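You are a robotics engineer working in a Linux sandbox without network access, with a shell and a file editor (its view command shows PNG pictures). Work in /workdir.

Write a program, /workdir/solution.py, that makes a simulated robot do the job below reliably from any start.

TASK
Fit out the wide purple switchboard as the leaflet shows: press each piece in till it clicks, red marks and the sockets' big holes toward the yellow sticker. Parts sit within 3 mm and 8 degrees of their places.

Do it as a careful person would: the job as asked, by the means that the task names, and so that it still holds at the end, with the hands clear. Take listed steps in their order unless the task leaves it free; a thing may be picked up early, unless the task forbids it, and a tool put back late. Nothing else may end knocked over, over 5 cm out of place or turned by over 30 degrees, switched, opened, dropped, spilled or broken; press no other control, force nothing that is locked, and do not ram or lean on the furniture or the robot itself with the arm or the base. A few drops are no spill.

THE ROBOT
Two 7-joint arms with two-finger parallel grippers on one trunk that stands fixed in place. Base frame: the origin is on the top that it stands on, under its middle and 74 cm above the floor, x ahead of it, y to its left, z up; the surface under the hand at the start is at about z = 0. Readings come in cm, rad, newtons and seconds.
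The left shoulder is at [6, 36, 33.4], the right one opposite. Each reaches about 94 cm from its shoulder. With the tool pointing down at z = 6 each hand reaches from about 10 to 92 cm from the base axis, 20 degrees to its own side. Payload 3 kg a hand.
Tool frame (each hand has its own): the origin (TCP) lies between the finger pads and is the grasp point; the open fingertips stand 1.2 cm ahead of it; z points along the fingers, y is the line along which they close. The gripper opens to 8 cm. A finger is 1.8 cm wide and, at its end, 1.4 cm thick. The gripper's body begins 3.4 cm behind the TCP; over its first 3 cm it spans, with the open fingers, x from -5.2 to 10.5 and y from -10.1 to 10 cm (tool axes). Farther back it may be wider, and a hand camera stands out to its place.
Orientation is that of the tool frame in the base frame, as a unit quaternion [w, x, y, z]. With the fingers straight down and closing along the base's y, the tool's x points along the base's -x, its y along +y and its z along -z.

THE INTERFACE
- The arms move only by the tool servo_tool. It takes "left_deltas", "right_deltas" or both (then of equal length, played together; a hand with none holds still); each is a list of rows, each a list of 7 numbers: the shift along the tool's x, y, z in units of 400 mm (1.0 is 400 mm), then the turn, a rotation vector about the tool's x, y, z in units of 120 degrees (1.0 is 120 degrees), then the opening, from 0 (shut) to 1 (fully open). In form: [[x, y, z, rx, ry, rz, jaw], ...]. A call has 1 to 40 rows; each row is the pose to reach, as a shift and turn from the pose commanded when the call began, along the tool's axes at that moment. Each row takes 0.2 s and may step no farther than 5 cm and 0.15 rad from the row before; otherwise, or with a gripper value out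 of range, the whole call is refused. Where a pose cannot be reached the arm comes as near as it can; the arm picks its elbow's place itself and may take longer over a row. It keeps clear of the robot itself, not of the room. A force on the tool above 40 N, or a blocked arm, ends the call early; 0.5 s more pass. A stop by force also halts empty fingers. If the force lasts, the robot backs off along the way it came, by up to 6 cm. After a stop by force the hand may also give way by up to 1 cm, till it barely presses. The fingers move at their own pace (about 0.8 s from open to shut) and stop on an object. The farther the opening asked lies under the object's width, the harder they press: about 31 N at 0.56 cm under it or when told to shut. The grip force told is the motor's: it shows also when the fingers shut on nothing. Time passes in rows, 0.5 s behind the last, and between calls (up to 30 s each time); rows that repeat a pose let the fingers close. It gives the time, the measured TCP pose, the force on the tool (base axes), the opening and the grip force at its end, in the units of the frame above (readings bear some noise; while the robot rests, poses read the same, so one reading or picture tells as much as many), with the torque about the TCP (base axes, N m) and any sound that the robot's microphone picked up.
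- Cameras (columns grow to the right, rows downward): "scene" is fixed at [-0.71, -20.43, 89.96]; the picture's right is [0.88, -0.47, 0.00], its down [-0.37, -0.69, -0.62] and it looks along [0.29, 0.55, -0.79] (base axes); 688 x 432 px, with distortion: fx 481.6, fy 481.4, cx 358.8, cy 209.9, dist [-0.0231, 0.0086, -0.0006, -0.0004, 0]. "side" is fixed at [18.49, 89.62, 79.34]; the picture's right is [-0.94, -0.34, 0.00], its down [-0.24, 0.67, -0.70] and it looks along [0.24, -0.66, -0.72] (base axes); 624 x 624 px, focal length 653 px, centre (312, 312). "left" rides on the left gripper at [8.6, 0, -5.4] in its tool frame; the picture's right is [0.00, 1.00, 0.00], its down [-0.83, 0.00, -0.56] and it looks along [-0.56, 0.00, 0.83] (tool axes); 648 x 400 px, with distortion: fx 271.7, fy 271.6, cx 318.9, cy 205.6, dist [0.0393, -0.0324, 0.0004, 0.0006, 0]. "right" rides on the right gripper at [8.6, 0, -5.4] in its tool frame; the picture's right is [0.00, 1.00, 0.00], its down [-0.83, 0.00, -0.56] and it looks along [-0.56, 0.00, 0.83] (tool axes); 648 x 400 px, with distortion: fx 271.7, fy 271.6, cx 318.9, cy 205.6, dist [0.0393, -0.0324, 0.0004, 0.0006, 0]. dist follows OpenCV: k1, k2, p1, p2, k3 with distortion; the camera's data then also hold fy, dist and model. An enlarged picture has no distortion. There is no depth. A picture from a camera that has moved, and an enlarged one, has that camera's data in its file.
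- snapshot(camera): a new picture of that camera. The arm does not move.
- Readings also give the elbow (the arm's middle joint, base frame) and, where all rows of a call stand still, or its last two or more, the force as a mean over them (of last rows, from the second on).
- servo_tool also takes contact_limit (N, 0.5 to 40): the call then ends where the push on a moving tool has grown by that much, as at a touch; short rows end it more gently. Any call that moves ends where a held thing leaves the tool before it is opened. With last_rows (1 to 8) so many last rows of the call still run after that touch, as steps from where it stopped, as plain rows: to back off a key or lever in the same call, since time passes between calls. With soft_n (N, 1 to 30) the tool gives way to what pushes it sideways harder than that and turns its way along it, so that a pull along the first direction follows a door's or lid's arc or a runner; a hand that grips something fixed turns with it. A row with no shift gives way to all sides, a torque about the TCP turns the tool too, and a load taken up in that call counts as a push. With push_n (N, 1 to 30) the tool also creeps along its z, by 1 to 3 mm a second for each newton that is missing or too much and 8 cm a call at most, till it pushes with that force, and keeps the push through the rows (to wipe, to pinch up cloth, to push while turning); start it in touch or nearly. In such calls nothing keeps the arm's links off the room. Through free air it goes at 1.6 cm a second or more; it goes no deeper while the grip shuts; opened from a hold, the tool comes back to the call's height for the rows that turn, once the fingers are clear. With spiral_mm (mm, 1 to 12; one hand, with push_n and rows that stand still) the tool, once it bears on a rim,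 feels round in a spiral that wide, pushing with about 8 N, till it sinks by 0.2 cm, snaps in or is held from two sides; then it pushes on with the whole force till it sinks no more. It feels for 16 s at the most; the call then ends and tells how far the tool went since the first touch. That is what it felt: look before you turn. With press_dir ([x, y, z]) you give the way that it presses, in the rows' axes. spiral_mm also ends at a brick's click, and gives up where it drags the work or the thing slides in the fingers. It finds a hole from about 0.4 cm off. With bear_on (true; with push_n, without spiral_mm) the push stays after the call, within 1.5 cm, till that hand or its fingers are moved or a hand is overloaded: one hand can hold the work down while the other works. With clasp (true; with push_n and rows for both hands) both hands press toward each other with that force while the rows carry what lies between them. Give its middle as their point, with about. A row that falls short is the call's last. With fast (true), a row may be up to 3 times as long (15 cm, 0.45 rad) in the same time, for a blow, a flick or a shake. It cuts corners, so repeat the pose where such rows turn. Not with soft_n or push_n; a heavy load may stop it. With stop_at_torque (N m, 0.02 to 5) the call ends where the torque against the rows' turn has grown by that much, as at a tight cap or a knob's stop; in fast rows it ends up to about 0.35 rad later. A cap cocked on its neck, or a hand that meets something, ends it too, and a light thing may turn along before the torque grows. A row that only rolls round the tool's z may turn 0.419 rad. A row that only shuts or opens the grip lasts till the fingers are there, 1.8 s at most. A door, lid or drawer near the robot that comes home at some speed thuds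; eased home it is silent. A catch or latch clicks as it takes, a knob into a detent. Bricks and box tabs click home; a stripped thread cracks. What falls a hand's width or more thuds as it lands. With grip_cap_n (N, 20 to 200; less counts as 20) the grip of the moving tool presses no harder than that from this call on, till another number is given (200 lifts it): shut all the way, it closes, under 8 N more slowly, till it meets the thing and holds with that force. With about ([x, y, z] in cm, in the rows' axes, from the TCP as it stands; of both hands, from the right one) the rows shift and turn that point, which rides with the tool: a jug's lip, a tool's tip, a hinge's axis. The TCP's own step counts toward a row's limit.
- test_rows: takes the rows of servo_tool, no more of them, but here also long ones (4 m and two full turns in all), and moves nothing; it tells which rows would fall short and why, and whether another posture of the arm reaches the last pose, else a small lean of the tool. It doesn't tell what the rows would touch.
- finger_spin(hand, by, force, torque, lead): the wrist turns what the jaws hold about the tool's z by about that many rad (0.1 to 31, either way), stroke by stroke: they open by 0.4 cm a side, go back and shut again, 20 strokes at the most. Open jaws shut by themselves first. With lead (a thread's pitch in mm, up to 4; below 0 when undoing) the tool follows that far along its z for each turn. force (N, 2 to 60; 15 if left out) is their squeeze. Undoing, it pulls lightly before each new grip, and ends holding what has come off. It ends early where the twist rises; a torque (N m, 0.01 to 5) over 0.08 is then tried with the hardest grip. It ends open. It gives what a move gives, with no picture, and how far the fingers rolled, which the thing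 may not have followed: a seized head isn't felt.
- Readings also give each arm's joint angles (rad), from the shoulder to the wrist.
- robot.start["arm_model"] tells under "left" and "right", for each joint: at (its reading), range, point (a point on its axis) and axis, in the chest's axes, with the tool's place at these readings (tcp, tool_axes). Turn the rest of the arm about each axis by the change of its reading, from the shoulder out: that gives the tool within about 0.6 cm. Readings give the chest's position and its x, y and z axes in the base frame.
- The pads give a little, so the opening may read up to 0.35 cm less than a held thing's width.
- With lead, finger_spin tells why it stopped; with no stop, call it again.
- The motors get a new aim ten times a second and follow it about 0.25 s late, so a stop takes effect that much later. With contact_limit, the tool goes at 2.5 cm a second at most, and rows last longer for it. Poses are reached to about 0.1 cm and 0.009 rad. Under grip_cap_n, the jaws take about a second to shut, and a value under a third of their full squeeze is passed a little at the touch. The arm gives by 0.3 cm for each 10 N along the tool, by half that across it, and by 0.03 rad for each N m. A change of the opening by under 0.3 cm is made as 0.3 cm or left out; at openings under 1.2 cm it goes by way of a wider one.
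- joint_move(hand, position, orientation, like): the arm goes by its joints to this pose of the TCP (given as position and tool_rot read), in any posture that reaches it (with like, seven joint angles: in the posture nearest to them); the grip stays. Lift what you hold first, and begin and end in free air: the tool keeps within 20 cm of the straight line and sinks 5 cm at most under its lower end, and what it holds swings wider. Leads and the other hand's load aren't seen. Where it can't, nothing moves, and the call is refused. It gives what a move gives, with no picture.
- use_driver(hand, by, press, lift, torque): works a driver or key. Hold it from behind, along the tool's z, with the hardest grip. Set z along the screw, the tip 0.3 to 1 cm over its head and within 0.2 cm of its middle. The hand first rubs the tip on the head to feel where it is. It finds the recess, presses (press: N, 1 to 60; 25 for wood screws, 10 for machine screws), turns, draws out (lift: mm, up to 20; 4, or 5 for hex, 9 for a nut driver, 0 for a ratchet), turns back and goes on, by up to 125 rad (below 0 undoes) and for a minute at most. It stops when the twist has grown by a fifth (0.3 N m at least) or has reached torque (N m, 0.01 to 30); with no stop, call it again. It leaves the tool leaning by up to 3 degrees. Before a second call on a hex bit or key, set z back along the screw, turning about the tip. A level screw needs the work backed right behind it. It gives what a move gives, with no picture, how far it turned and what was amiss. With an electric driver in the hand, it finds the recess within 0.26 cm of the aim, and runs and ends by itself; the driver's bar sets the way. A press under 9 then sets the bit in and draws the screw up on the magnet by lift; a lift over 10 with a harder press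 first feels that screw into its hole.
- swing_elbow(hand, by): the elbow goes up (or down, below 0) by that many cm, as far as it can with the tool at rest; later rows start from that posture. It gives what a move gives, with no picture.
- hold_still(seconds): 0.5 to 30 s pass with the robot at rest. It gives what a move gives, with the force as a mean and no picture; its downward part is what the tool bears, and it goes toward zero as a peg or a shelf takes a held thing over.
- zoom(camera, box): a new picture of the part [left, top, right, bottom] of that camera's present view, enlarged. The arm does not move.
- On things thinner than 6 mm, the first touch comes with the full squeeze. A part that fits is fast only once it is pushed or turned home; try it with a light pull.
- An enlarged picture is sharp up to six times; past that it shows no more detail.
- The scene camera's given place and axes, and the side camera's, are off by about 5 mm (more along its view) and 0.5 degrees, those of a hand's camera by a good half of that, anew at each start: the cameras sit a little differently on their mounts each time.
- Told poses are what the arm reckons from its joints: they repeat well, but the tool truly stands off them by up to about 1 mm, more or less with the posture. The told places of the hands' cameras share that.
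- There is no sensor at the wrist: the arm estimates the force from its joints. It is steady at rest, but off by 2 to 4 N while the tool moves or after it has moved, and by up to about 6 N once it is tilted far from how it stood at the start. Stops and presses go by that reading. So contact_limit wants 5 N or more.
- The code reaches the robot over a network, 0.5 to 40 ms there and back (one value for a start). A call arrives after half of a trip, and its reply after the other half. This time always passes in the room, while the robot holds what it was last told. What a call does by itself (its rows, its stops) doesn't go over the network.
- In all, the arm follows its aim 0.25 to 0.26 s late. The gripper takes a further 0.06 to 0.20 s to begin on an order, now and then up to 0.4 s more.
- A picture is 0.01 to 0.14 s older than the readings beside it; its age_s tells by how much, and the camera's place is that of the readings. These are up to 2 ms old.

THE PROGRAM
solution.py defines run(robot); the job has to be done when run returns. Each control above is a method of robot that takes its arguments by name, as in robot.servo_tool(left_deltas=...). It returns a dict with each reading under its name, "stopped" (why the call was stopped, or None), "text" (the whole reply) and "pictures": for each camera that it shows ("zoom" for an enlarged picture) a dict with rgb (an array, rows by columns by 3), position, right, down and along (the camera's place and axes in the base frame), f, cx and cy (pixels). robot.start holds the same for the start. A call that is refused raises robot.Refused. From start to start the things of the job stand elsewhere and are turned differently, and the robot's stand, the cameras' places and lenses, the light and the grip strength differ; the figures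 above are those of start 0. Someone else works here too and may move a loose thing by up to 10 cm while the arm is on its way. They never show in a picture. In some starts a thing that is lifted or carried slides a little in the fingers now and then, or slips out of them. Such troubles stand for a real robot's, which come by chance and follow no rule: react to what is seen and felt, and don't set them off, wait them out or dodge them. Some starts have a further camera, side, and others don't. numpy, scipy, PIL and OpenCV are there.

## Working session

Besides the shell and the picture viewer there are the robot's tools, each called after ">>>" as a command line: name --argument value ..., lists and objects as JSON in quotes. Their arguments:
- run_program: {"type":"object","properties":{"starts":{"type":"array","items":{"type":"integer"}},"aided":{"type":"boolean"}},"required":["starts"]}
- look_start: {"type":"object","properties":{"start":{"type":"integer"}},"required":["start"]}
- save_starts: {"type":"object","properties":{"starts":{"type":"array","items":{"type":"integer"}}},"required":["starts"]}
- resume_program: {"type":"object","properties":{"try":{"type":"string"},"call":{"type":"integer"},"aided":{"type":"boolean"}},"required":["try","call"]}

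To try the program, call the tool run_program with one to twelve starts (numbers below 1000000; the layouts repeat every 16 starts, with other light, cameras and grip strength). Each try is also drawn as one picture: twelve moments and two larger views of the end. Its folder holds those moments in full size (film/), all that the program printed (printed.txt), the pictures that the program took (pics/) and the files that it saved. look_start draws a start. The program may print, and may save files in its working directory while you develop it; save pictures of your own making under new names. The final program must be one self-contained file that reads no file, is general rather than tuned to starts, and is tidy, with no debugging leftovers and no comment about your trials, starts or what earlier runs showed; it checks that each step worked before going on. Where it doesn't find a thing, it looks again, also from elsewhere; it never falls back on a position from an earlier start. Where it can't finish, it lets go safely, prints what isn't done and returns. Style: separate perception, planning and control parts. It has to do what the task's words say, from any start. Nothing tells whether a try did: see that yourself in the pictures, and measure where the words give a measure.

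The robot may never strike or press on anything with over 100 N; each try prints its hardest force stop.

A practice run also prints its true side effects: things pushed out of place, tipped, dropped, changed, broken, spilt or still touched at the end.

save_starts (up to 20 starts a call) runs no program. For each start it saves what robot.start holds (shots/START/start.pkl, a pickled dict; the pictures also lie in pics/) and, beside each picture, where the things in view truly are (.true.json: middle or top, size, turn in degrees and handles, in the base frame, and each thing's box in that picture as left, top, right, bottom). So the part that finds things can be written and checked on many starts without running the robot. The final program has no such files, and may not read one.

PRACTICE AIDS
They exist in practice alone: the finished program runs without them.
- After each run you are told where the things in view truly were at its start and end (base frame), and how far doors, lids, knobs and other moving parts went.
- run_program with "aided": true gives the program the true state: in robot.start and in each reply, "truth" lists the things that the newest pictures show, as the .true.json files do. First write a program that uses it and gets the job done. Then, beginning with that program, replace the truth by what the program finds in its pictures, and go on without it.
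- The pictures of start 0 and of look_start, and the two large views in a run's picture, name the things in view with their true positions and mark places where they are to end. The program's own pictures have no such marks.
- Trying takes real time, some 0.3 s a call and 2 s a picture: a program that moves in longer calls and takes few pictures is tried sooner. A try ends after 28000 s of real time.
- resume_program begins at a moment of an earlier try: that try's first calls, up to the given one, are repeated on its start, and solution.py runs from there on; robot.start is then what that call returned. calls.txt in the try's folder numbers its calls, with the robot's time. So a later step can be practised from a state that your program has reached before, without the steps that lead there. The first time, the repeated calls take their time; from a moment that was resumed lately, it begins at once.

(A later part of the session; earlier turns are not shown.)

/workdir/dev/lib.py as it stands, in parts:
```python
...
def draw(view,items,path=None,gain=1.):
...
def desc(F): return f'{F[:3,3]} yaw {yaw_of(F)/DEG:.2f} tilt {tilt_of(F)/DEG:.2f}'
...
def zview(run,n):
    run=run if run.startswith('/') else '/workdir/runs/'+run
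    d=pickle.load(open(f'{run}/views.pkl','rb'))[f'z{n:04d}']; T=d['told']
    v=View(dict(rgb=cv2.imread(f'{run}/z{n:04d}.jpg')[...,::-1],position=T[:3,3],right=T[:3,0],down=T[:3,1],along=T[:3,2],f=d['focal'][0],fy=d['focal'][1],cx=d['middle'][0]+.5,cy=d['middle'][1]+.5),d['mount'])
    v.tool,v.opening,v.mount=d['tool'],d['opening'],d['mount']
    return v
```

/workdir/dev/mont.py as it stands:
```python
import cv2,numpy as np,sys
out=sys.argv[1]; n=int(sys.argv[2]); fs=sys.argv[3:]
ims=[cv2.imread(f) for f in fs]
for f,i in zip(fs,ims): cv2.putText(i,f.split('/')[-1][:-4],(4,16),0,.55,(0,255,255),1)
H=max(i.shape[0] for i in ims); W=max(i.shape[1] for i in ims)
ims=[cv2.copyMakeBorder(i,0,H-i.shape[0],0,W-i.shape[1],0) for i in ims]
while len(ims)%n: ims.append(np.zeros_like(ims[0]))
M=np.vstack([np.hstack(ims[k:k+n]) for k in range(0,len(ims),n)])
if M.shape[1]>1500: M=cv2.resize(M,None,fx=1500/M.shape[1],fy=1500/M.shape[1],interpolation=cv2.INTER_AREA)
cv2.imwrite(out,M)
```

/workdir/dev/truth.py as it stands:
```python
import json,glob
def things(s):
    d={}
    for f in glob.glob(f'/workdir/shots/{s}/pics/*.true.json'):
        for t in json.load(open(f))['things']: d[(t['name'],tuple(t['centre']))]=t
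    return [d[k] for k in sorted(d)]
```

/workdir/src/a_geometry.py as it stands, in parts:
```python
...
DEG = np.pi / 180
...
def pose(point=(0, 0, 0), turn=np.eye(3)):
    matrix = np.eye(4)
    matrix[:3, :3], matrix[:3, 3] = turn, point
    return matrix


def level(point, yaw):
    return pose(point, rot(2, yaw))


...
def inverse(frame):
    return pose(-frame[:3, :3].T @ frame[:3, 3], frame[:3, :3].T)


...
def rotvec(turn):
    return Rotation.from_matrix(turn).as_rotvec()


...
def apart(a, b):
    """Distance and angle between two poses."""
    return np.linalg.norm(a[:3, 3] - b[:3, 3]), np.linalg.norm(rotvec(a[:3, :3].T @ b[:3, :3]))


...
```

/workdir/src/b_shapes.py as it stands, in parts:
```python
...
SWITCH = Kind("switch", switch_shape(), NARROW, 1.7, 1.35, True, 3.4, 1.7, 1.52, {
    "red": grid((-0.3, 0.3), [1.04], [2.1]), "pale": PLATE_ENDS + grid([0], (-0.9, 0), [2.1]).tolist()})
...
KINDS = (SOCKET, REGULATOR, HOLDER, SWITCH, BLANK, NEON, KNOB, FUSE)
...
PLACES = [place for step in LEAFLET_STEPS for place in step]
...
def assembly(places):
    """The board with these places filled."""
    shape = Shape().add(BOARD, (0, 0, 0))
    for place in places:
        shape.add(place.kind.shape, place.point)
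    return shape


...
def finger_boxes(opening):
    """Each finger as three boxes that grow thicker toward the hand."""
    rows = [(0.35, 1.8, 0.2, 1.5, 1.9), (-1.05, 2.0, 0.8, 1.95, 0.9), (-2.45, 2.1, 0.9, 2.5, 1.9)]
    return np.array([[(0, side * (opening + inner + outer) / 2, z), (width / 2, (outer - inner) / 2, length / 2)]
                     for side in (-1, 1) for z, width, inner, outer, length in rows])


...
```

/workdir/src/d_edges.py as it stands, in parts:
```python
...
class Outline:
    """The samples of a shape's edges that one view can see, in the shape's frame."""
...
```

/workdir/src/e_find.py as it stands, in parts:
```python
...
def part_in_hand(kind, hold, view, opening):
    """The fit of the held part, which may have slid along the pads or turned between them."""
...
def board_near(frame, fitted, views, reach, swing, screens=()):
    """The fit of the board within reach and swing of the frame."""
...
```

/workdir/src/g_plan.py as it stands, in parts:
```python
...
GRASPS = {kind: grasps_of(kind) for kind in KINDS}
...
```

View /workdir/runs/014_start1/film.png

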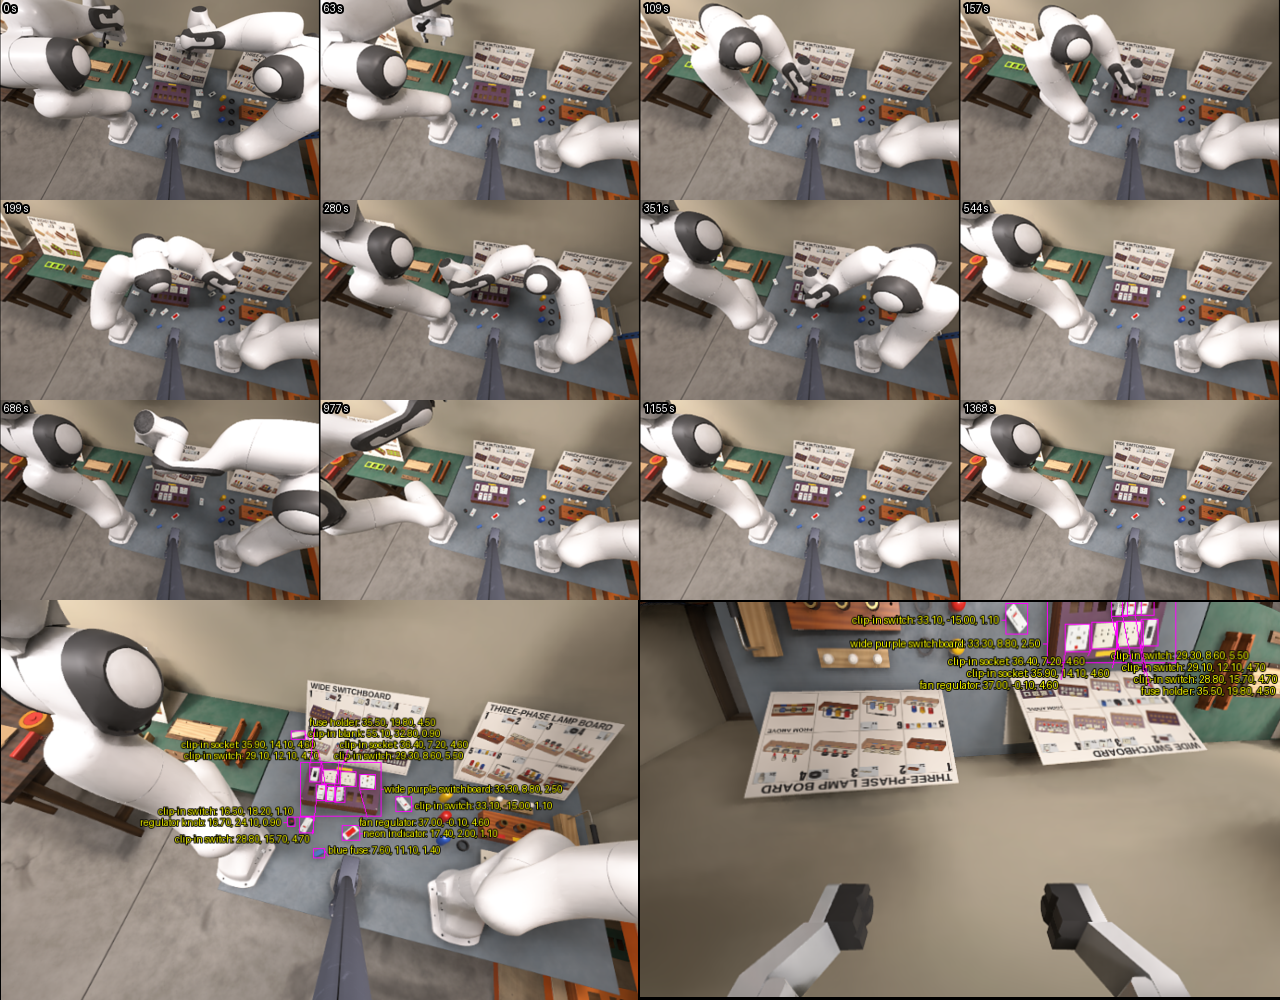

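```bash
cd /workdir/runs/014_start1; sed -n '176,200p;210,236p;246,325p' debug.txt | grep -v "part_in_hand\|^      [a-z]" | cut -c1-7,22-165; ls z01[1-9]* z020* | tr '\n' ' '; sed -n 231p debug.txt;  sed -n 276p debug.txt
```

```text
[ 114 t sight_held hold [-0.02 -0.    2.09] moved [-0.02 -0.    0.02] turn [ 0.1   0.2  -0.16] (0.1s)
[ 114 t board_near [33.39  8.72  4.99] y-85.7 t0.2 sup 0.92 n 310 (0.2s)
[ 115 t       servo l 9 {'contact_limit': 12} [35.63 19.66  9.99] F [-1.1  1.3  0.1] o 5.77  
[ 116 t       servo l 8 {'contact_limit': 12} [35.56 19.75  7.76] F [-1.6  1.3  1.2] o 5.77  
[ 117 t sight_held hold [-0.  -0.   2.1] moved [ 0.01 -0.    0.01] turn [ 0.33  0.67 -0.25] (0.1s)
[ 117 t board_near [33.43  8.73  4.99] y-85.6 t0.3 sup 0.97 n 46 (0.1s)
[ 118 t       servo l 9 {'contact_limit': 7} [35.57 19.75  6.74] F [-1.5  0.9  2. ] o 5.77  
[ 119 t sight_held hold [-0.7   0.06  2.52] moved [-0.7   0.07  0.42] turn [-0.14 -3.5   0.31] (0.1s)
[ 119 t board_near [33.43  8.71  5.02] y-85.5 t0.3 sup 0.99 n 42 (0.1s)
[ 120 t       servo l 1  [35.57 19.75  6.73] F [-1.4  1.3  1.6] o 6.38  
[ 121 t       servo l 2  [35.56 19.73  8.5 ] F [ 0.  -0.7  0.3] o 6.38  
[ 122 t board_near [33.41  8.72  5.03] y-85.5 t0.4 sup 0.67 n 49 (0.1s)
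[ 122 t part_in_place [35.58 19.72  4.79] y-86.6 t4.8 sup 0.91 n 71 (0.0s)
[ 122 t height_in_place fuse holder 1.153 (0.1s)
[ 123 t       servo l 1  [35.56 19.73  8.59] F [-0.2 -0.4  0.1] o 2.58  
[ 124 t       servo l 3 {'contact_limit': 12} [35.54 19.72  8.01] F [-0.7  1.5  0.9] o 2.58  
[ 125 t       servo l 34 {'contact_limit': 28} [35.55 19.72  6.59] F [-0.4  1.8  2.5] o 2.58 stopped in row 29 (left hand): the force on the tool chang
[ 126 t       servo l 2  [35.52 19.78  8.92] F [-2.   0.2 -0.8] o 6.38  
[ 127 t board_near [33.43  8.69  4.97] y-85.6 t0.5 sup 0.91 n 66 (0.1s)
[ 127 t part_in_place [35.6  19.72  3.6 ] y-85.9 t0.2 sup 1.00 n 49 (0.0s)
[ 127 t height_in_place fuse holder -0.022 (0.1s)
[ 128 t       servo l 4  [35.51 19.74 13.97] F [0.7 0.8 0.8] o 6.38  
[ 137 t       servo r 6  [36.56 30.17 13.97] F [-0.4  0.1  1.3] o 5.71  
[ 138 t       joint r 0  [28.85 15.58 14.  ] F [ 0.6  2.6 -0.3] o 5.71  
[ 139 t sight_held hold [-0.07 -0.01  2.12] moved [-0.07 -0.01  0.05] turn [ 1.25 -0.91  0.31] (0.1s)
[ 139 t board_near [33.33  8.76  4.9 ] y-85.7 t0.5 sup 0.87 n 351 (0.2s)
[ 140 t       servo r 9 {'contact_limit': 12} [28.91 15.56 10.15] F [ 0.2 -0.1  1. ] o 5.71  
[ 141 t       servo r 8 {'contact_limit': 12} [28.9  15.67  7.73] F [-0.4  1.3  1.5] o 5.71  
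[ 142 t sight_held hold [-0.2   0.02  2.19] moved [-0.13  0.03  0.08] turn [-0.92 -0.07  0.23] (0.1s)
[ 142 t board_near [33.34  8.76  4.89] y-85.7 t0.2 sup 0.95 n 66 (0.1s)
[ 143 t       servo r 9 {'contact_limit': 7} [28.85 15.48  6.87] F [-0.3  2.1  4. ] o 5.71  
[ 144 t sight_held hold [-0.23  0.03  2.21] moved [-0.03  0.    0.01] turn [-0.12 -0.34 -0.19] (0.1s)
[ 144 t board_near [33.33  8.74  4.91] y-85.8 t0.2 sup 0.84 n 42 (0.1s)
[ 145 t       servo r 1  [28.86 15.44  6.8 ] F [0.  1.3 2.1] o 6.41  
[ 146 t       servo r 2  [28.85 15.4   8.62] F [ 0.5 -0.1 -0.7] o 6.41  
[ 147 t board_near [33.31  8.72  4.9 ] y-85.8 t0.1 sup 0.99 n 91 (0.1s)
[ 147 t part_in_place [28.77 15.62  3.68] y-87.4 t1.1 sup 0.94 n 80 (0.0s)
[ 147 t height_in_place switch 0.133 (0.1s)
[ 148 t       servo r 1  [28.84 15.4   8.61] F [ 0.5 -0.2 -0.7] o 3.42  
[ 149 t       servo r 5 {'contact_limit': 12} [28.79 15.6   6.92] F [-0.7  0.2  0.9] o 3.42  
[ 150 t       servo r 22 {'contact_limit': 28} [28.83 15.6   6.55] F [-0.8  0.1  4.7] o 3.42 stopped in row 17 (right hand): the force on the tool pass
[ 151 t       servo r 2  [28.75 15.63  8.87] F [-0.8  1.8 -0.2] o 6.44  
[ 152 t board_near [33.33  8.77  4.9 ] y-85.8 t0.1 sup 1.00 n 98 (0.1s)
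[ 152 t part_in_place [28.77 15.69  3.54] y-87.0 t5.1 sup 0.75 n 65 (0.0s)
[ 152 t height_in_place switch -0.016 (0.1s)
[ 153 t       servo r 4  [28.91 15.58 14.07] F [ 0.8  0.4 -0.4] o 6.44  
[ 162 t       servo r 5  [28.65 35.72 13.89] F [1.5 0.3 0.9] o 5.71  
[ 163 t       joint r 0  [31.99 33.09 14.31] F [-0.6  1.4  0.5] o 5.71  
[ 164 t       joint r 0  [29.1  12.06 13.99] F [-0.2  1.7 -1. ] o 5.74  
[ 165 t sight_held hold [-0.05 -0.    2.2 ] moved [-0.05 -0.    0.13] turn [ 1.22 -0.68 -0.08] (0.1s)
[ 165 t board_near [33.33  8.78  4.91] y-85.7 t0.5 sup 0.80 n 410 (0.2s)
[ 166 t       servo r 9 {'contact_limit': 12} [29.21 12.04 10.2 ] F [-0.6  0.1  0.9] o 5.74  
[ 167 t       servo r 8 {'contact_limit': 12} [29.13 12.01  7.81] F [1.5 0.5 1. ] o 5.71  
[ 168 t sight_held hold [-0.24  0.    2.22] moved [-0.19  0.01  0.02] turn [-0.12 -2.83  0.09] (0.1s)
[ 168 t board_near [33.33  8.77  4.9 ] y-85.9 t0.1 sup 0.96 n 70 (0.1s)
[ 169 t       servo r 1 {'contact_limit': 12} [29.17 11.9   7.7 ] F [-0.9  1.5  1.4] o 5.71  
[ 170 t sight_held hold [-0.13  0.02  2.26] moved [0.11 0.02 0.04] turn [-0.59  2.94 -0.15] (0.1s)
[ 170 t board_near [33.33  8.75  4.91] y-85.9 t0.2 sup 0.91 n 92 (0.1s)
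[ 171 t       servo r 1 {'contact_limit': 12} [29.13 11.89  7.6 ] F [0.3 0.7 0.2] o 5.71  
[ 172 t sight_held hold [-0.13  0.02  2.25] moved [ 0.01  0.   -0.  ] turn [-0.11  0.19 -0.12] (0.1s)
[ 172 t board_near [33.32  8.77  4.92] y-85.9 t0.2 sup 0.92 n 80 (0.1s)
[ 173 t       servo r 8 {'contact_limit': 7} [29.05 11.97  6.95] F [-0.3  1.2  1.7] o 5.71  
[ 174 t sight_held hold [-0.18  0.02  2.26] moved [-0.05  0.    0.  ] turn [-0.01 -1.01  0.02] (0.1s)
[ 174 t board_near [33.33  8.77  4.89] y-85.9 t0.1 sup 0.84 n 76 (0.1s)
[ 175 t       servo r 1  [29.05 11.97  6.95] F [-0.3  0.3  1.7] o 6.41  
[ 176 t       servo r 2  [29.11 11.92  8.74] F [ 0.8  0.1 -1. ] o 6.41  
[ 177 t board_near [33.35  8.77  4.9 ] y-85.8 t0.2 sup 0.93 n 156 (0.1s)
[ 177 t part_in_place [29.06 12.09  3.67] y-86.7 t1.2 sup 0.92 n 78 (0.0s)
[ 177 t height_in_place switch 0.099 (0.1s)
[ 178 t       servo r 1  [29.1  11.92  8.73] F [ 0.8  0.1 -1. ] o 3.42  
[ 179 t       servo r 5 {'contact_limit': 12} [29.11 12.06  6.9 ] F [ 0.1 -0.2  1.6] o 3.42  
[ 180 t       servo r 21 {'contact_limit': 28} [29.13 12.12  6.59] F [-0.3  0.3  2.6] o 3.42 stopped in row 20 (right hand): the force on the tool chan
[ 181 t       servo r 2  [29.04 11.99  8.8 ] F [-1.2  1.   0.7] o 6.44  
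[ 182 t board_near [33.33  8.78  4.9 ] y-85.8 t0.2 sup 0.92 n 160 (0.1s)
[ 182 t part_in_place [29.06 12.09  3.56] y-87.1 t1.1 sup 0.89 n 59 (0.0s)
[ 182 t height_in_place switch -0.003 (0.1s)
[ 183 t       servo r 4  [29.08 12.06 14.  ] F [-0.3  1.6 -0.1] o 6.44  
[ 183 t transfer =========== switch (0.0, -4, -1.35) right from [18.92 10.31 -0.  ] y53.5 t0.0 cost 2.8 grasp 0.0 w 5.8 direct (0.2s)
[ 184 t       joint l 0  [46.91 42.46 71.14] F [-0.5  0.2  0.9] o 6.38  
[ 185 t       joint r 0  [18.94 10.33 13.97] F [0.9 2.4 0.4] o 6.44  
[ 186 t review switch [18.82 10.31 -0.  ] y53.3 t0.0 (0.4s)
[ 187 t       servo r 1  [18.94 10.33 13.96] F [0.9 2.5 0.4] o 7.02  
[ 188 t       servo r 19 {'contact_limit': 12} [18.78 10.26  5.12] F [ 0.4 -0.2  1. ] o 7.02  
[ 189 t       servo r 11 {'contact_limit': 12} [18.87 10.31  2.06] F [-1.3  1.1  1.2] o 7.02  
[ 190 t       servo r 1  [18.86 10.31  2.06] F [-1.4  1.1  1.2] o 5.71  
[ 191 t       servo r 6  [18.8  10.29 14.  ] F [-0.7  1.  -0.8] o 5.71  
[ 192 t       joint r 0  [29.38  8.51 13.97] F [-1.   0.9  1.9] o 5.71  
[ 193 t sight_held hold [-0.12 -0.    2.16] moved [-0.12 -0.    0.09] turn [ 1.19 -1.84  0.11] (0.1s)
[ 193 t board_near [33.34  8.77  4.93] y-85.7 t0.5 sup 0.81 n 411 (0.2s)
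[ 194 t       servo r 9 {'contact_limit': 12} [29.42  8.37 10.15] F [1.3 0.6 0.1] o 5.71  
[ 195 t       servo r 8 {'contact_limit': 12} [29.43  8.39  7.87] F [1.  1.2 1. ] o 5.71  
[ 196 t sight_held hold [-0.2   0.01  2.13] moved [-0.08  0.01 -0.03] turn [ 0.15 -2.33 -0.17] (0.1s)
[ 196 t board_near [33.18  8.35  5.31] y-85.6 t1.0 sup 0.59 n 59 (0.1s)
[ 197 t       servo r 2 {'contact_limit': 12} [29.28  7.99  7.97] F [0.1 1.8 0.2] o 5.71  
[ 198 t sight_held hold [-0.21  0.02  2.22] moved [-0.01  0.01  0.09] turn [-0.79  2.75  0.42] (0.1s)
[ 198 t board_near [33.32  8.78  4.91] y-85.7 t0.3 sup 0.85 n 111 (0.1s)
[ 199 t       servo r 2 {'contact_limit': 12} [29.47  8.29  7.69] F [0.7 1.8 1.6] o 5.71  
[ 200 t sight_held hold [-0.21  0.02  2.22] moved [ 0. -0.  0.] turn [-0.02  0.03  0.02] (0.1s)
[ 200 t board_near [33.32  8.78  4.92] y-85.7 t0.2 sup 0.84 n 82 (0.1s)
[ 201 t       servo r 8 {'contact_limit': 7} [29.41  8.3   7.05] F [-0.7 -1.7  5.3] o 5.71  
[ 202 t sight_held hold [-0.23  0.02  2.22] moved [-0.02  0.    0.  ] turn [-0.03 -0.17 -0.08] (0.1s)
[ 202 t board_near [33.33  8.8   4.9 ] y-85.6 t0.2 sup 0.79 n 53 (0.1s)
[ 203 t       servo r 2  [29.41  8.31  7.33] F [ 0.6 -0.1 -1.5] o 5.71  
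[ 204 t sight_held hold [-0.22  0.02  2.22] moved [0.01 0.   0.  ] turn [-0.08  0.23 -0.04] (0.1s)
[ 204 t board_near [33.35  8.77  4.91] y-85.7 t0.2 sup 0.80 n 75 (0.1s)
[ 205 t       servo r 10 {'contact_limit': 7} [29.41  8.29  7.01] F [-0.4  1.1  1.5] o 5.71 stopped in row 10 (right hand): the force on the tool chang
[ 206 t sight_held hold [-0.22  0.02  2.22] moved [-0. -0. -0.] turn [ 0.1  -0.22  0.08] (0.1s)
[ 206 t board_near [33.29  8.64  4.97] y-85.3 t0.3 sup 0.67 n 53 (0.1s)
[ 207 t       servo r 1  [29.43  8.21  7.03] F [1.3 2.3 2.2] o 6.41  
[ 208 t       servo r 2  [29.43  8.21  8.8 ] F [-0.1  1.2  0.8] o 6.41  
[ 209 t board_near [33.32  8.76  4.9 ] y-85.7 t0.2 sup 0.86 n 147 (0.1s)
[ 209 t part_in_place [29.34  8.45  3.75] y-85.5 t2.4 sup 0.35 n 30 (0.0s)
[ 209 t !!!!!! SETBACK the switch does not stand in its place
[ 210 t       servo r 4  [29.33  8.49 14.08] F [-1.1 -0.2 -0.3] o 6.41  
z0114.jpg z0117.jpg z0119.jpg z0122.jpg z0127.jpg z0132.jpg z0139.jpg z0142.jpg z0144.jpg z0147.jpg z0152.jpg z0157.jpg z0165.jpg z0168.jpg z0170.jpg z0172.jpg z0174.jpg z0177.jpg z0182.jpg z0186.jpg z0193.jpg z0196.jpg z0198.jpg z0200.jpg z0202.jpg z0204.jpg z0206.jpg z0209.jpg [ 150 t 272.8 r  247]       servo r 22 {'contact_limit': 28} [28.83 15.6   6.55] F [-0.8  0.1  4.7] o 3.42 stopped in row 17 (right hand): the force on the tool passed its limit at 40 N (the readings are from after the stop); the commanded pose is now the measured one snap
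[ 180 t 314.1 r  295]       servo r 21 {'contact_limit': 28} [29.13 12.12  6.59] F [-0.3  0.3  2.6] o 3.42 stopped in row 20 (right hand): the force on the tool changed by as much as was asked; the commanded pose now lies on the row's line, as far along as the tool got snap
```

```bash
cd /workdir/dev; cat > t19.py <<'E'
from lib import *
run=sys.argv[1]; kind=eval(sys.argv[2]); B=eval(sys.argv[3]); B=level((*B[:2],5),B[2]*DEG); nf=int(sys.argv[4])
g=[g for g in GRASPS[kind] if g.fits]
for k,n in enumerate(map(int,sys.argv[5:])):
    v=zview(run,n); sc=[(v.tool,finger_boxes(v.opening))]; items=[]
    gg=[x for x in g if abs(x.width-v.opening)<.19]
    if gg:
        f=max((part_in_hand(kind,x.held,v,v.opening) for x in gg),key=lambda f:f.seen); sc.append((f.frame,kind.shape.boxes)); items.append((kind.shape,f.frame,sc[:1])); print(n,desc(f.frame),f'{f.support:.2f}',(inverse(v.tool)@f.frame)[:3,3],np.sqrt(np.diag(f.spread)))
    b=board_near(B,PLACES[:nf],[v],0.6,0,sc); print('   ',desc(b.frame),f'{b.support:.2f} {b.seen:.0f}')
    draw(v,items+[(assembly(tuple(PLACES[:nf])),b.frame,sc)],f'/tmp/d{k}.png',1.2)
E
rm /tmp/d?.png; python3 t19.py 014_start1 SWITCH 33.33,8.77,-85.7 6 193 196 200 202 206 209; python3 mont.py /tmp/m.png 2 /tmp/d?.png
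```

```text
193 [29.332  8.67  11.793] yaw -85.69 tilt 2.21 0.64 [-0.124 -0.001  2.164] [0.051 0.014 0.025 0.009 0.015 0.012]
    [33.33   8.768  4.93 ] yaw -85.77 tilt 0.41 0.81 411
196 [29.339  8.538  5.694] yaw -85.39 tilt 3.04 0.58 [-0.208  0.012  2.131] [0.04  0.011 0.022 0.006 0.007 0.009]
    [33.128  8.237  5.443] yaw -85.67 tilt 0.38 0.61 62
200 [29.379  8.488  5.481] yaw -85.81 tilt 0.30 0.60 [-0.206  0.018  2.218] [0.034 0.01  0.019 0.006 0.007 0.008]
    [33.322  8.777  4.929] yaw -85.74 tilt 0.20 0.86 84
202 [29.337  8.504  4.795] yaw -85.26 tilt 0.43 0.71 [-0.223  0.019  2.22 ] [0.028 0.01  0.017 0.006 0.006 0.008]
    [33.331  8.796  4.903] yaw -85.68 tilt 0.18 0.80 54
206 [29.324  8.48   4.766] yaw -85.84 tilt 0.44 0.77 [-0.221  0.019  2.219] [0.033 0.01  0.019 0.006 0.007 0.008]
    [33.325  8.762  4.908] yaw -85.69 tilt 0.19 0.80 59
    [33.324  8.756  4.902] yaw -85.68 tilt 0.22 0.83 152
```

View /tmp/m.png

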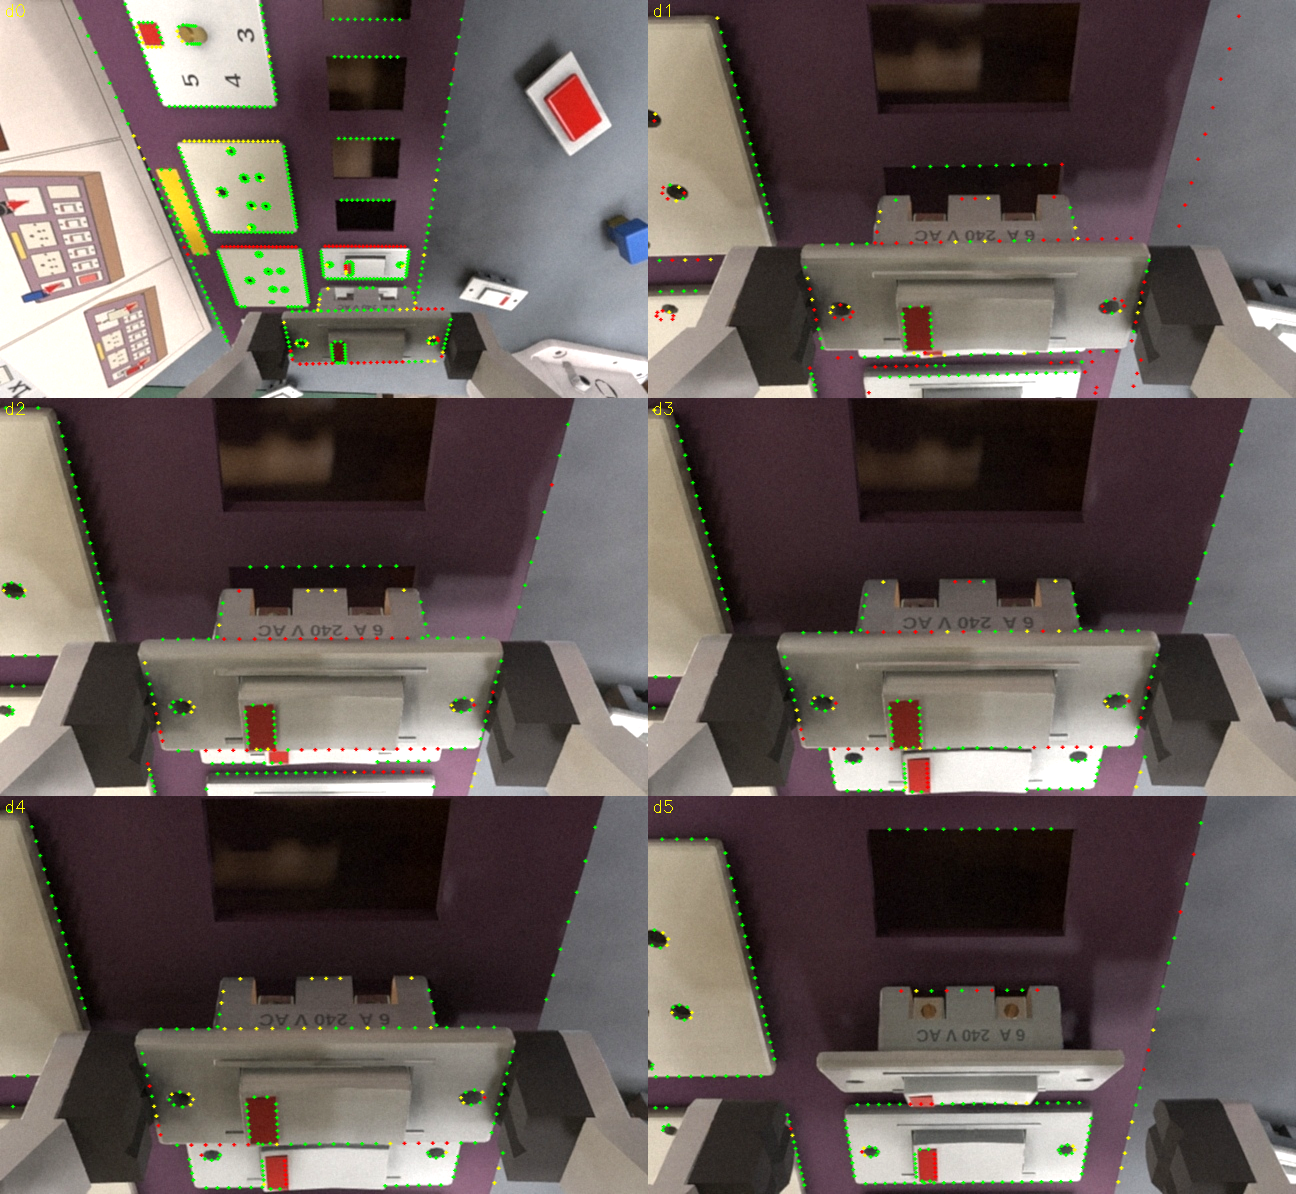

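```bash
cd /workdir/dev; cat >> lib.py <<'E'
def big(view,items,box,k,path,gain=1.3):
    x0,y0,x1,y1=box
    im=cv2.resize(np.clip(view.rgb[y0:y1,x0:x1,::-1]*gain,0,255).astype(np.uint8),None,fx=k,fy=k,interpolation=cv2.INTER_CUBIC)
    for (shape,frame),col in zip(items,((0,255,0),(0,0,255),(255,255,0))):
        for u in Outline(shape,frame,view).pixels:
            u=(u-(x0,y0)+.5)*k-.5; cv2.circle(im,(int(round(u[0]*16)),int(round(u[1]*16))),24,col,-1,cv2.LINE_AA,4)
    cv2.imwrite(path,im)
E
cat > t20.py <<'E'
from lib import *
v=zview('014_start1',200); g=[x for x in GRASPS[SWITCH] if x.fits]
f,x=max(((part_in_hand(SWITCH,x.held,v,v.opening),x) for x in g),key=lambda f:f[0].seen)
big(v,[(SWITCH.shape,f.frame),(SWITCH.shape,v.tool@pose((0.0,0,0.0))@x.held)],(90,150,560,380),3,'/tmp/m.png')
print(v.focal,v.mount[:3,3])
E
python3 t20.py
```

```text
[598.4 598.4] [-0.104 -0.172 -0.383]
```

View /tmp/m.png

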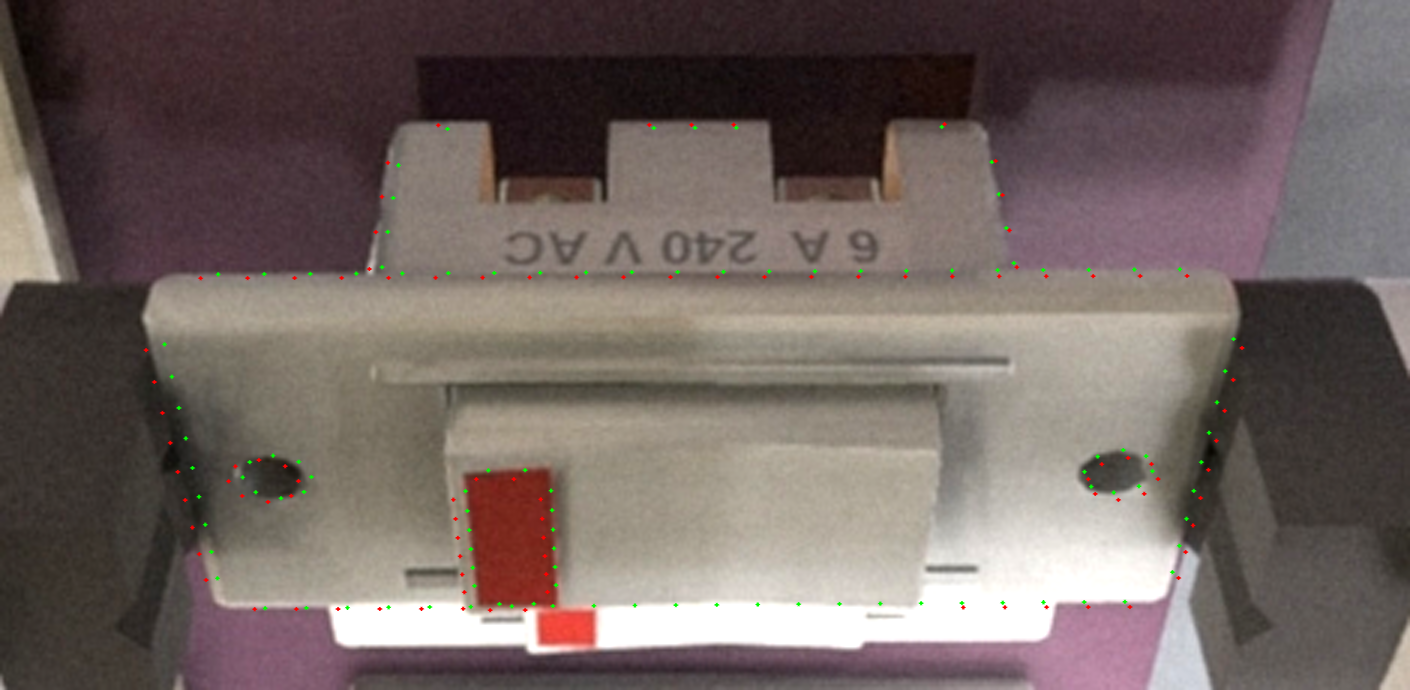

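```bash
cd /workdir; cat > solution.py <<'E'
def run(robot):
    def show(r):
        print(r.get('time'), r.get('right_position'), r.get('right_opening'), r.get('heard'), [(t['name'], t.get('centre'), t.get('yaw'), {k:v for k,v in t.items() if k not in ('name','centre','yaw','box','size')}) for t in r.get('truth', []) if 'fan reg' in t['name']])
    print(robot.start['text'][:600])
    for i in range(2):
        show(robot.snapshot(camera='right')); show(robot.snapshot(camera='scene')); show(robot.hold_still(seconds=1))
E
```

```text
(no output)
```

>>> resume_program --try "014_start0" --call 104 --aided true

```text
start 0: the program ran to its end; ended at 214 s after 6 calls; force stops 0; side effects: none; picture: runs/015_start0/film.png
truly, at the start (base frame, cm): wide purple switchboard middle [37.7, 25.7, 2.5], turned -93.0 degrees; clip-in switch middle [21.5, 39.4, 1.1], turned 59.0 degrees; clip-in switch middle [47.3, 49.3, 1.1], turned -97.0 degrees; clip-in switch middle [23.5, 32.2, 1.1], turned 116.0 degrees; clip-in switch middle [15.0, 25.2, 1.1], turned -74.0 degrees; clip-in switch middle [34.8, 48.4, 1.1], turned -159.0 degrees; clip-in blank middle [59.0, 53.4, 0.9], turned -113.0 degrees; neon indicator middle [21.4, 17.1, 1.1], turned 142.0 degrees; clip-in socket middle [25.5, 2.1, 0.8], turned 50.0 degrees; clip-in socket middle [36.7, 4.8, 0.8], turned 32.0 degrees; fan regulator middle [10.4, 9.7, 2.0], turned 147.0 degrees; fuse holder middle [45.2, -4.4, 0.9], turned 110.0 degrees; regulator knob middle [21.8, 25.5, 0.9], turned -139.0 degrees; blue fuse middle [23.3, 11.0, 1.4], turned -75.0 degrees; switchboard leaflet middle [61.9, 24.5, 13.3], turned -90.0 degrees; yellow lamp dome middle [44.0, -15.0, 2.9], turned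 -90.0 degrees
truly, at the end (base frame, cm): wide purple switchboard middle [37.7, 25.7, 2.5], turned -93.0 degrees; clip-in switch middle [21.5, 39.4, 1.1], turned 59.0 degrees; clip-in switch middle [47.3, 49.3, 1.1], turned -97.0 degrees; clip-in switch middle [23.5, 32.2, 1.1], turned 116.0 degrees; clip-in switch middle [15.0, 25.2, 1.1], turned -74.0 degrees; clip-in switch middle [34.8, 48.4, 1.1], turned -159.0 degrees; clip-in blank middle [59.0, 53.4, 0.9], turned -113.0 degrees; neon indicator middle [21.4, 17.1, 1.1], turned 142.0 degrees; clip-in socket middle [40.6, 23.8, 4.6], turned -93.0 degrees; clip-in socket middle [40.9, 30.7, 4.6], turned -93.0 degrees; fan regulator middle [25.3, 1.0, 2.0], turned 151.0 degrees; fuse holder middle [45.2, -4.4, 0.9], turned 110.0 degrees; regulator knob middle [21.8, 25.5, 0.9], turned -139.0 degrees; blue fuse middle [23.3, 11.0, 1.4], turned -75.0 degrees; blue lamp dome middle [27.0, -15.0, 2.9], turned -90.0 degrees; red lamp dome middle [35.5, -15.0, 2.9], turned -90.0 degrees
time: 210.8
left_position: [49.02, 42.89, 68.62]
left_tool_rot: [-0.063, 0.008, 0.993, -0.096]
left_wrist_force: [1.4, 0.5, 0.1]
left_wrist_torque: [-0.04, 0.35, 0.04]
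left_opening: 5.98
left_gripper_force: 0.0
left_joint angles: [1.415, -0.209, -1.4, 1.101, -0.014, 2.199, 0.007]
left_elbow: [13.19, 42.39, 64.61]
right_position: [10.4, 9.77, 13.96]
right_tool_rot: [0.001, 0.879, 0.476, -0.002]
right_wrist_force: [-2.0, -1.6, 0.0]
right_wrist_torque: [0.24, -0.14, -0.08]
right_opening: 3.12
right_gripper_force: 0.1
right_joint angles: [-0.016, 0.82, 1.435, 2.44, -1.1, 0.948, -1.92]
right_elbow:
None None None None [('fan regulator', [20.4, 3.2, 3.1], -31.0, {'tilt': 118, 'foot_top_z': [-0.3, 6.5]})]
None None None None [('fan regulator', [20.6, 3.1, 2.9], -31.0, {'tilt': 112, 'foot_top_z': [-0.5, 6.2]})]
212.3 [10.42, 9.8, 13.96] 0.0 None [('fan regulator', [25.3, 1.0, 2.0], 151.0, {'tilt': 0, 'foot_top_z': [0.0, 4.0]})]
None None None None [('fan regulator', [25.3, 1.0, 2.0], 151.0, {'tilt': 0, 'foot_top_z': [0.0, 4.0]})]
None None None None [('fan regulator', [25.3, 1.0, 2.0], 151.0, {'tilt': 0, 'foot_top_z': [0.0, 4.0]})]
213.8 [10.42, 9.8, 13.96] 0.0 None [('fan regulator', [25.3, 1.0, 2.0], 151.0, {'tilt': 0, 'foot_top_z': [0.0, 4.0]})]
```

```bash
cd /workdir/dev; cat >> lib.py <<'E'
import re
def events(run,what):
    """(call, kind, place, line) for log lines that hold what"""
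    kind=place=None; out=[]
    for line in open(f'/workdir/runs/{run}/debug.txt'):
        m=re.search(r'=========== (.*?) (\(.*?\))',line)
        if m: kind=[k for k in KINDS if k.name==m[1]][0]; place=[p for p in PLACES if str(p.point)==m[2]][0]
        if what in line: out.append((int(line[1:5]),kind,place,line))
    return out
def logged(line):
    m=re.search(r'\[([-\d. ]+)\] y([-\d.]+) t',line[22:]); return level(np.array(m[1].split(),float),float(m[2])*DEG)
E
cat > t21.py <<'E'
from lib import *
for run in sys.argv[1:]:
    last=None
    for n,kind,place,line in events(run,'part_in_hand'):
        v=zview(run,n); F=logged(line)
        g=min((x for x in GRASPS[kind] if x.fits),key=lambda x:apart(v.tool@x.held,F)[1])
        f=part_in_hand(kind,g.held,v,v.opening); h=inverse(v.tool)@f.frame
        if last is None or n-last>12: print(); print(run[4:],kind.name[:6],end=': ')
        last=n; d=(h-g.held)[:3,3]; r=rotvec(h[:3,:3]@g.held[:3,:3].T)/DEG
        print(f'{n} ({d[0]:.2f} {d[2]:.2f} p{r[1]:.1f} s{f.support:.2f})',end=' ')
print()
E
python3 t21.py 014_start0 014_start1; rm /tmp/d?.png;  python3 t19.py 014_start1 HOLDER 33.4,8.72,-85.7 3 114 117 119 122 >/dev/null; python3 mont.py /tmp/m.png 2 /tmp/d?.png
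```

```text
start0 socket: 25 (0.04 -0.02 p0.3 s0.86) 28 (0.04 -0.02 p0.3 s0.94) 30 (0.05 -0.02 p0.1 s0.84) 
start0 socket: 58 (-0.06 0.06 p-0.3 s0.84) 61 (-0.06 0.06 p-0.4 s0.99) 63 (-0.07 0.06 p-0.4 s0.89) 
start0 socket: 81 (-0.12 -0.00 p-1.5 s0.68) 84 (-0.05 0.08 p0.0 s0.78) 86 (-0.06 0.08 p0.0 s0.77) 
start0 regula: 135 (-0.14 0.05 p0.0 s0.81) 138 (-0.16 0.05 p-0.2 s0.69) 140 (-0.12 0.06 p0.5 s0.75) 
start1 socket: 44 (-0.03 0.05 p-0.3 s0.89) 47 (-0.01 0.05 p-0.4 s0.90) 49 (-0.02 0.05 p-0.5 s0.84) 
start1 socket: 68 (-0.07 0.01 p0.2 s0.88) 71 (-0.06 0.01 p0.1 s0.95) 73 (-0.07 0.02 p0.1 s0.89) 
start1 regula: 91 (-0.10 0.07 p-0.4 s0.87) 94 (-0.10 0.07 p-0.3 s0.87) 96 (-0.08 0.05 p-0.2 s0.76) 
start1 fuse h: 114 (-0.02 0.02 p0.2 s0.64) 117 (-0.00 0.03 p0.8 s0.82) 119 (-0.69 0.44 p-2.7 s0.78) 
start1 switch: 139 (-0.07 0.05 p-0.9 s0.63) 142 (-0.22 0.13 p-1.0 s0.71) 144 (-0.23 0.14 p-1.1 s0.76) 
start1 switch: 165 (-0.04 0.12 p-0.6 s0.64) 168 (-0.26 0.16 p-3.6 s0.59) 170 (-0.13 0.19 p-0.5 s0.56) 172 (-0.12 0.18 p-0.3 s0.60) 174 (-0.17 0.19 p-1.4 s0.74) 
start1 switch: 193 (-0.12 0.09 p-1.8 s0.64) 196 (-0.21 0.06 p-4.2 s0.58) 198 (-0.21 0.15 p-1.4 s0.64) 200 (-0.21 0.15 p-1.4 s0.60) 202 (-0.22 0.15 p-1.5 s0.71) 204 (-0.21 0.15 p-1.3 s0.68) 206 (-0.22 0.15 p-1.5 s0.77) 
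start1 switch: 269 (-0.01 0.19 p-0.1 s0.70) 
start1 switch: 336 (-0.10 0.13 p-0.8 s0.61) 
start1 switch: 401 (-0.03 0.05 p-1.6 s0.64) 
start1 switch: 468 (-0.08 0.08 p0.6 s0.82) 
start1 switch: 528 (0.06 -0.00 p1.2 s0.68) 
start1 switch: 593 (-0.05 0.10 p-1.3 s0.65) 
start1 switch: 659 (-0.02 0.12 p0.2 s0.84) 
```

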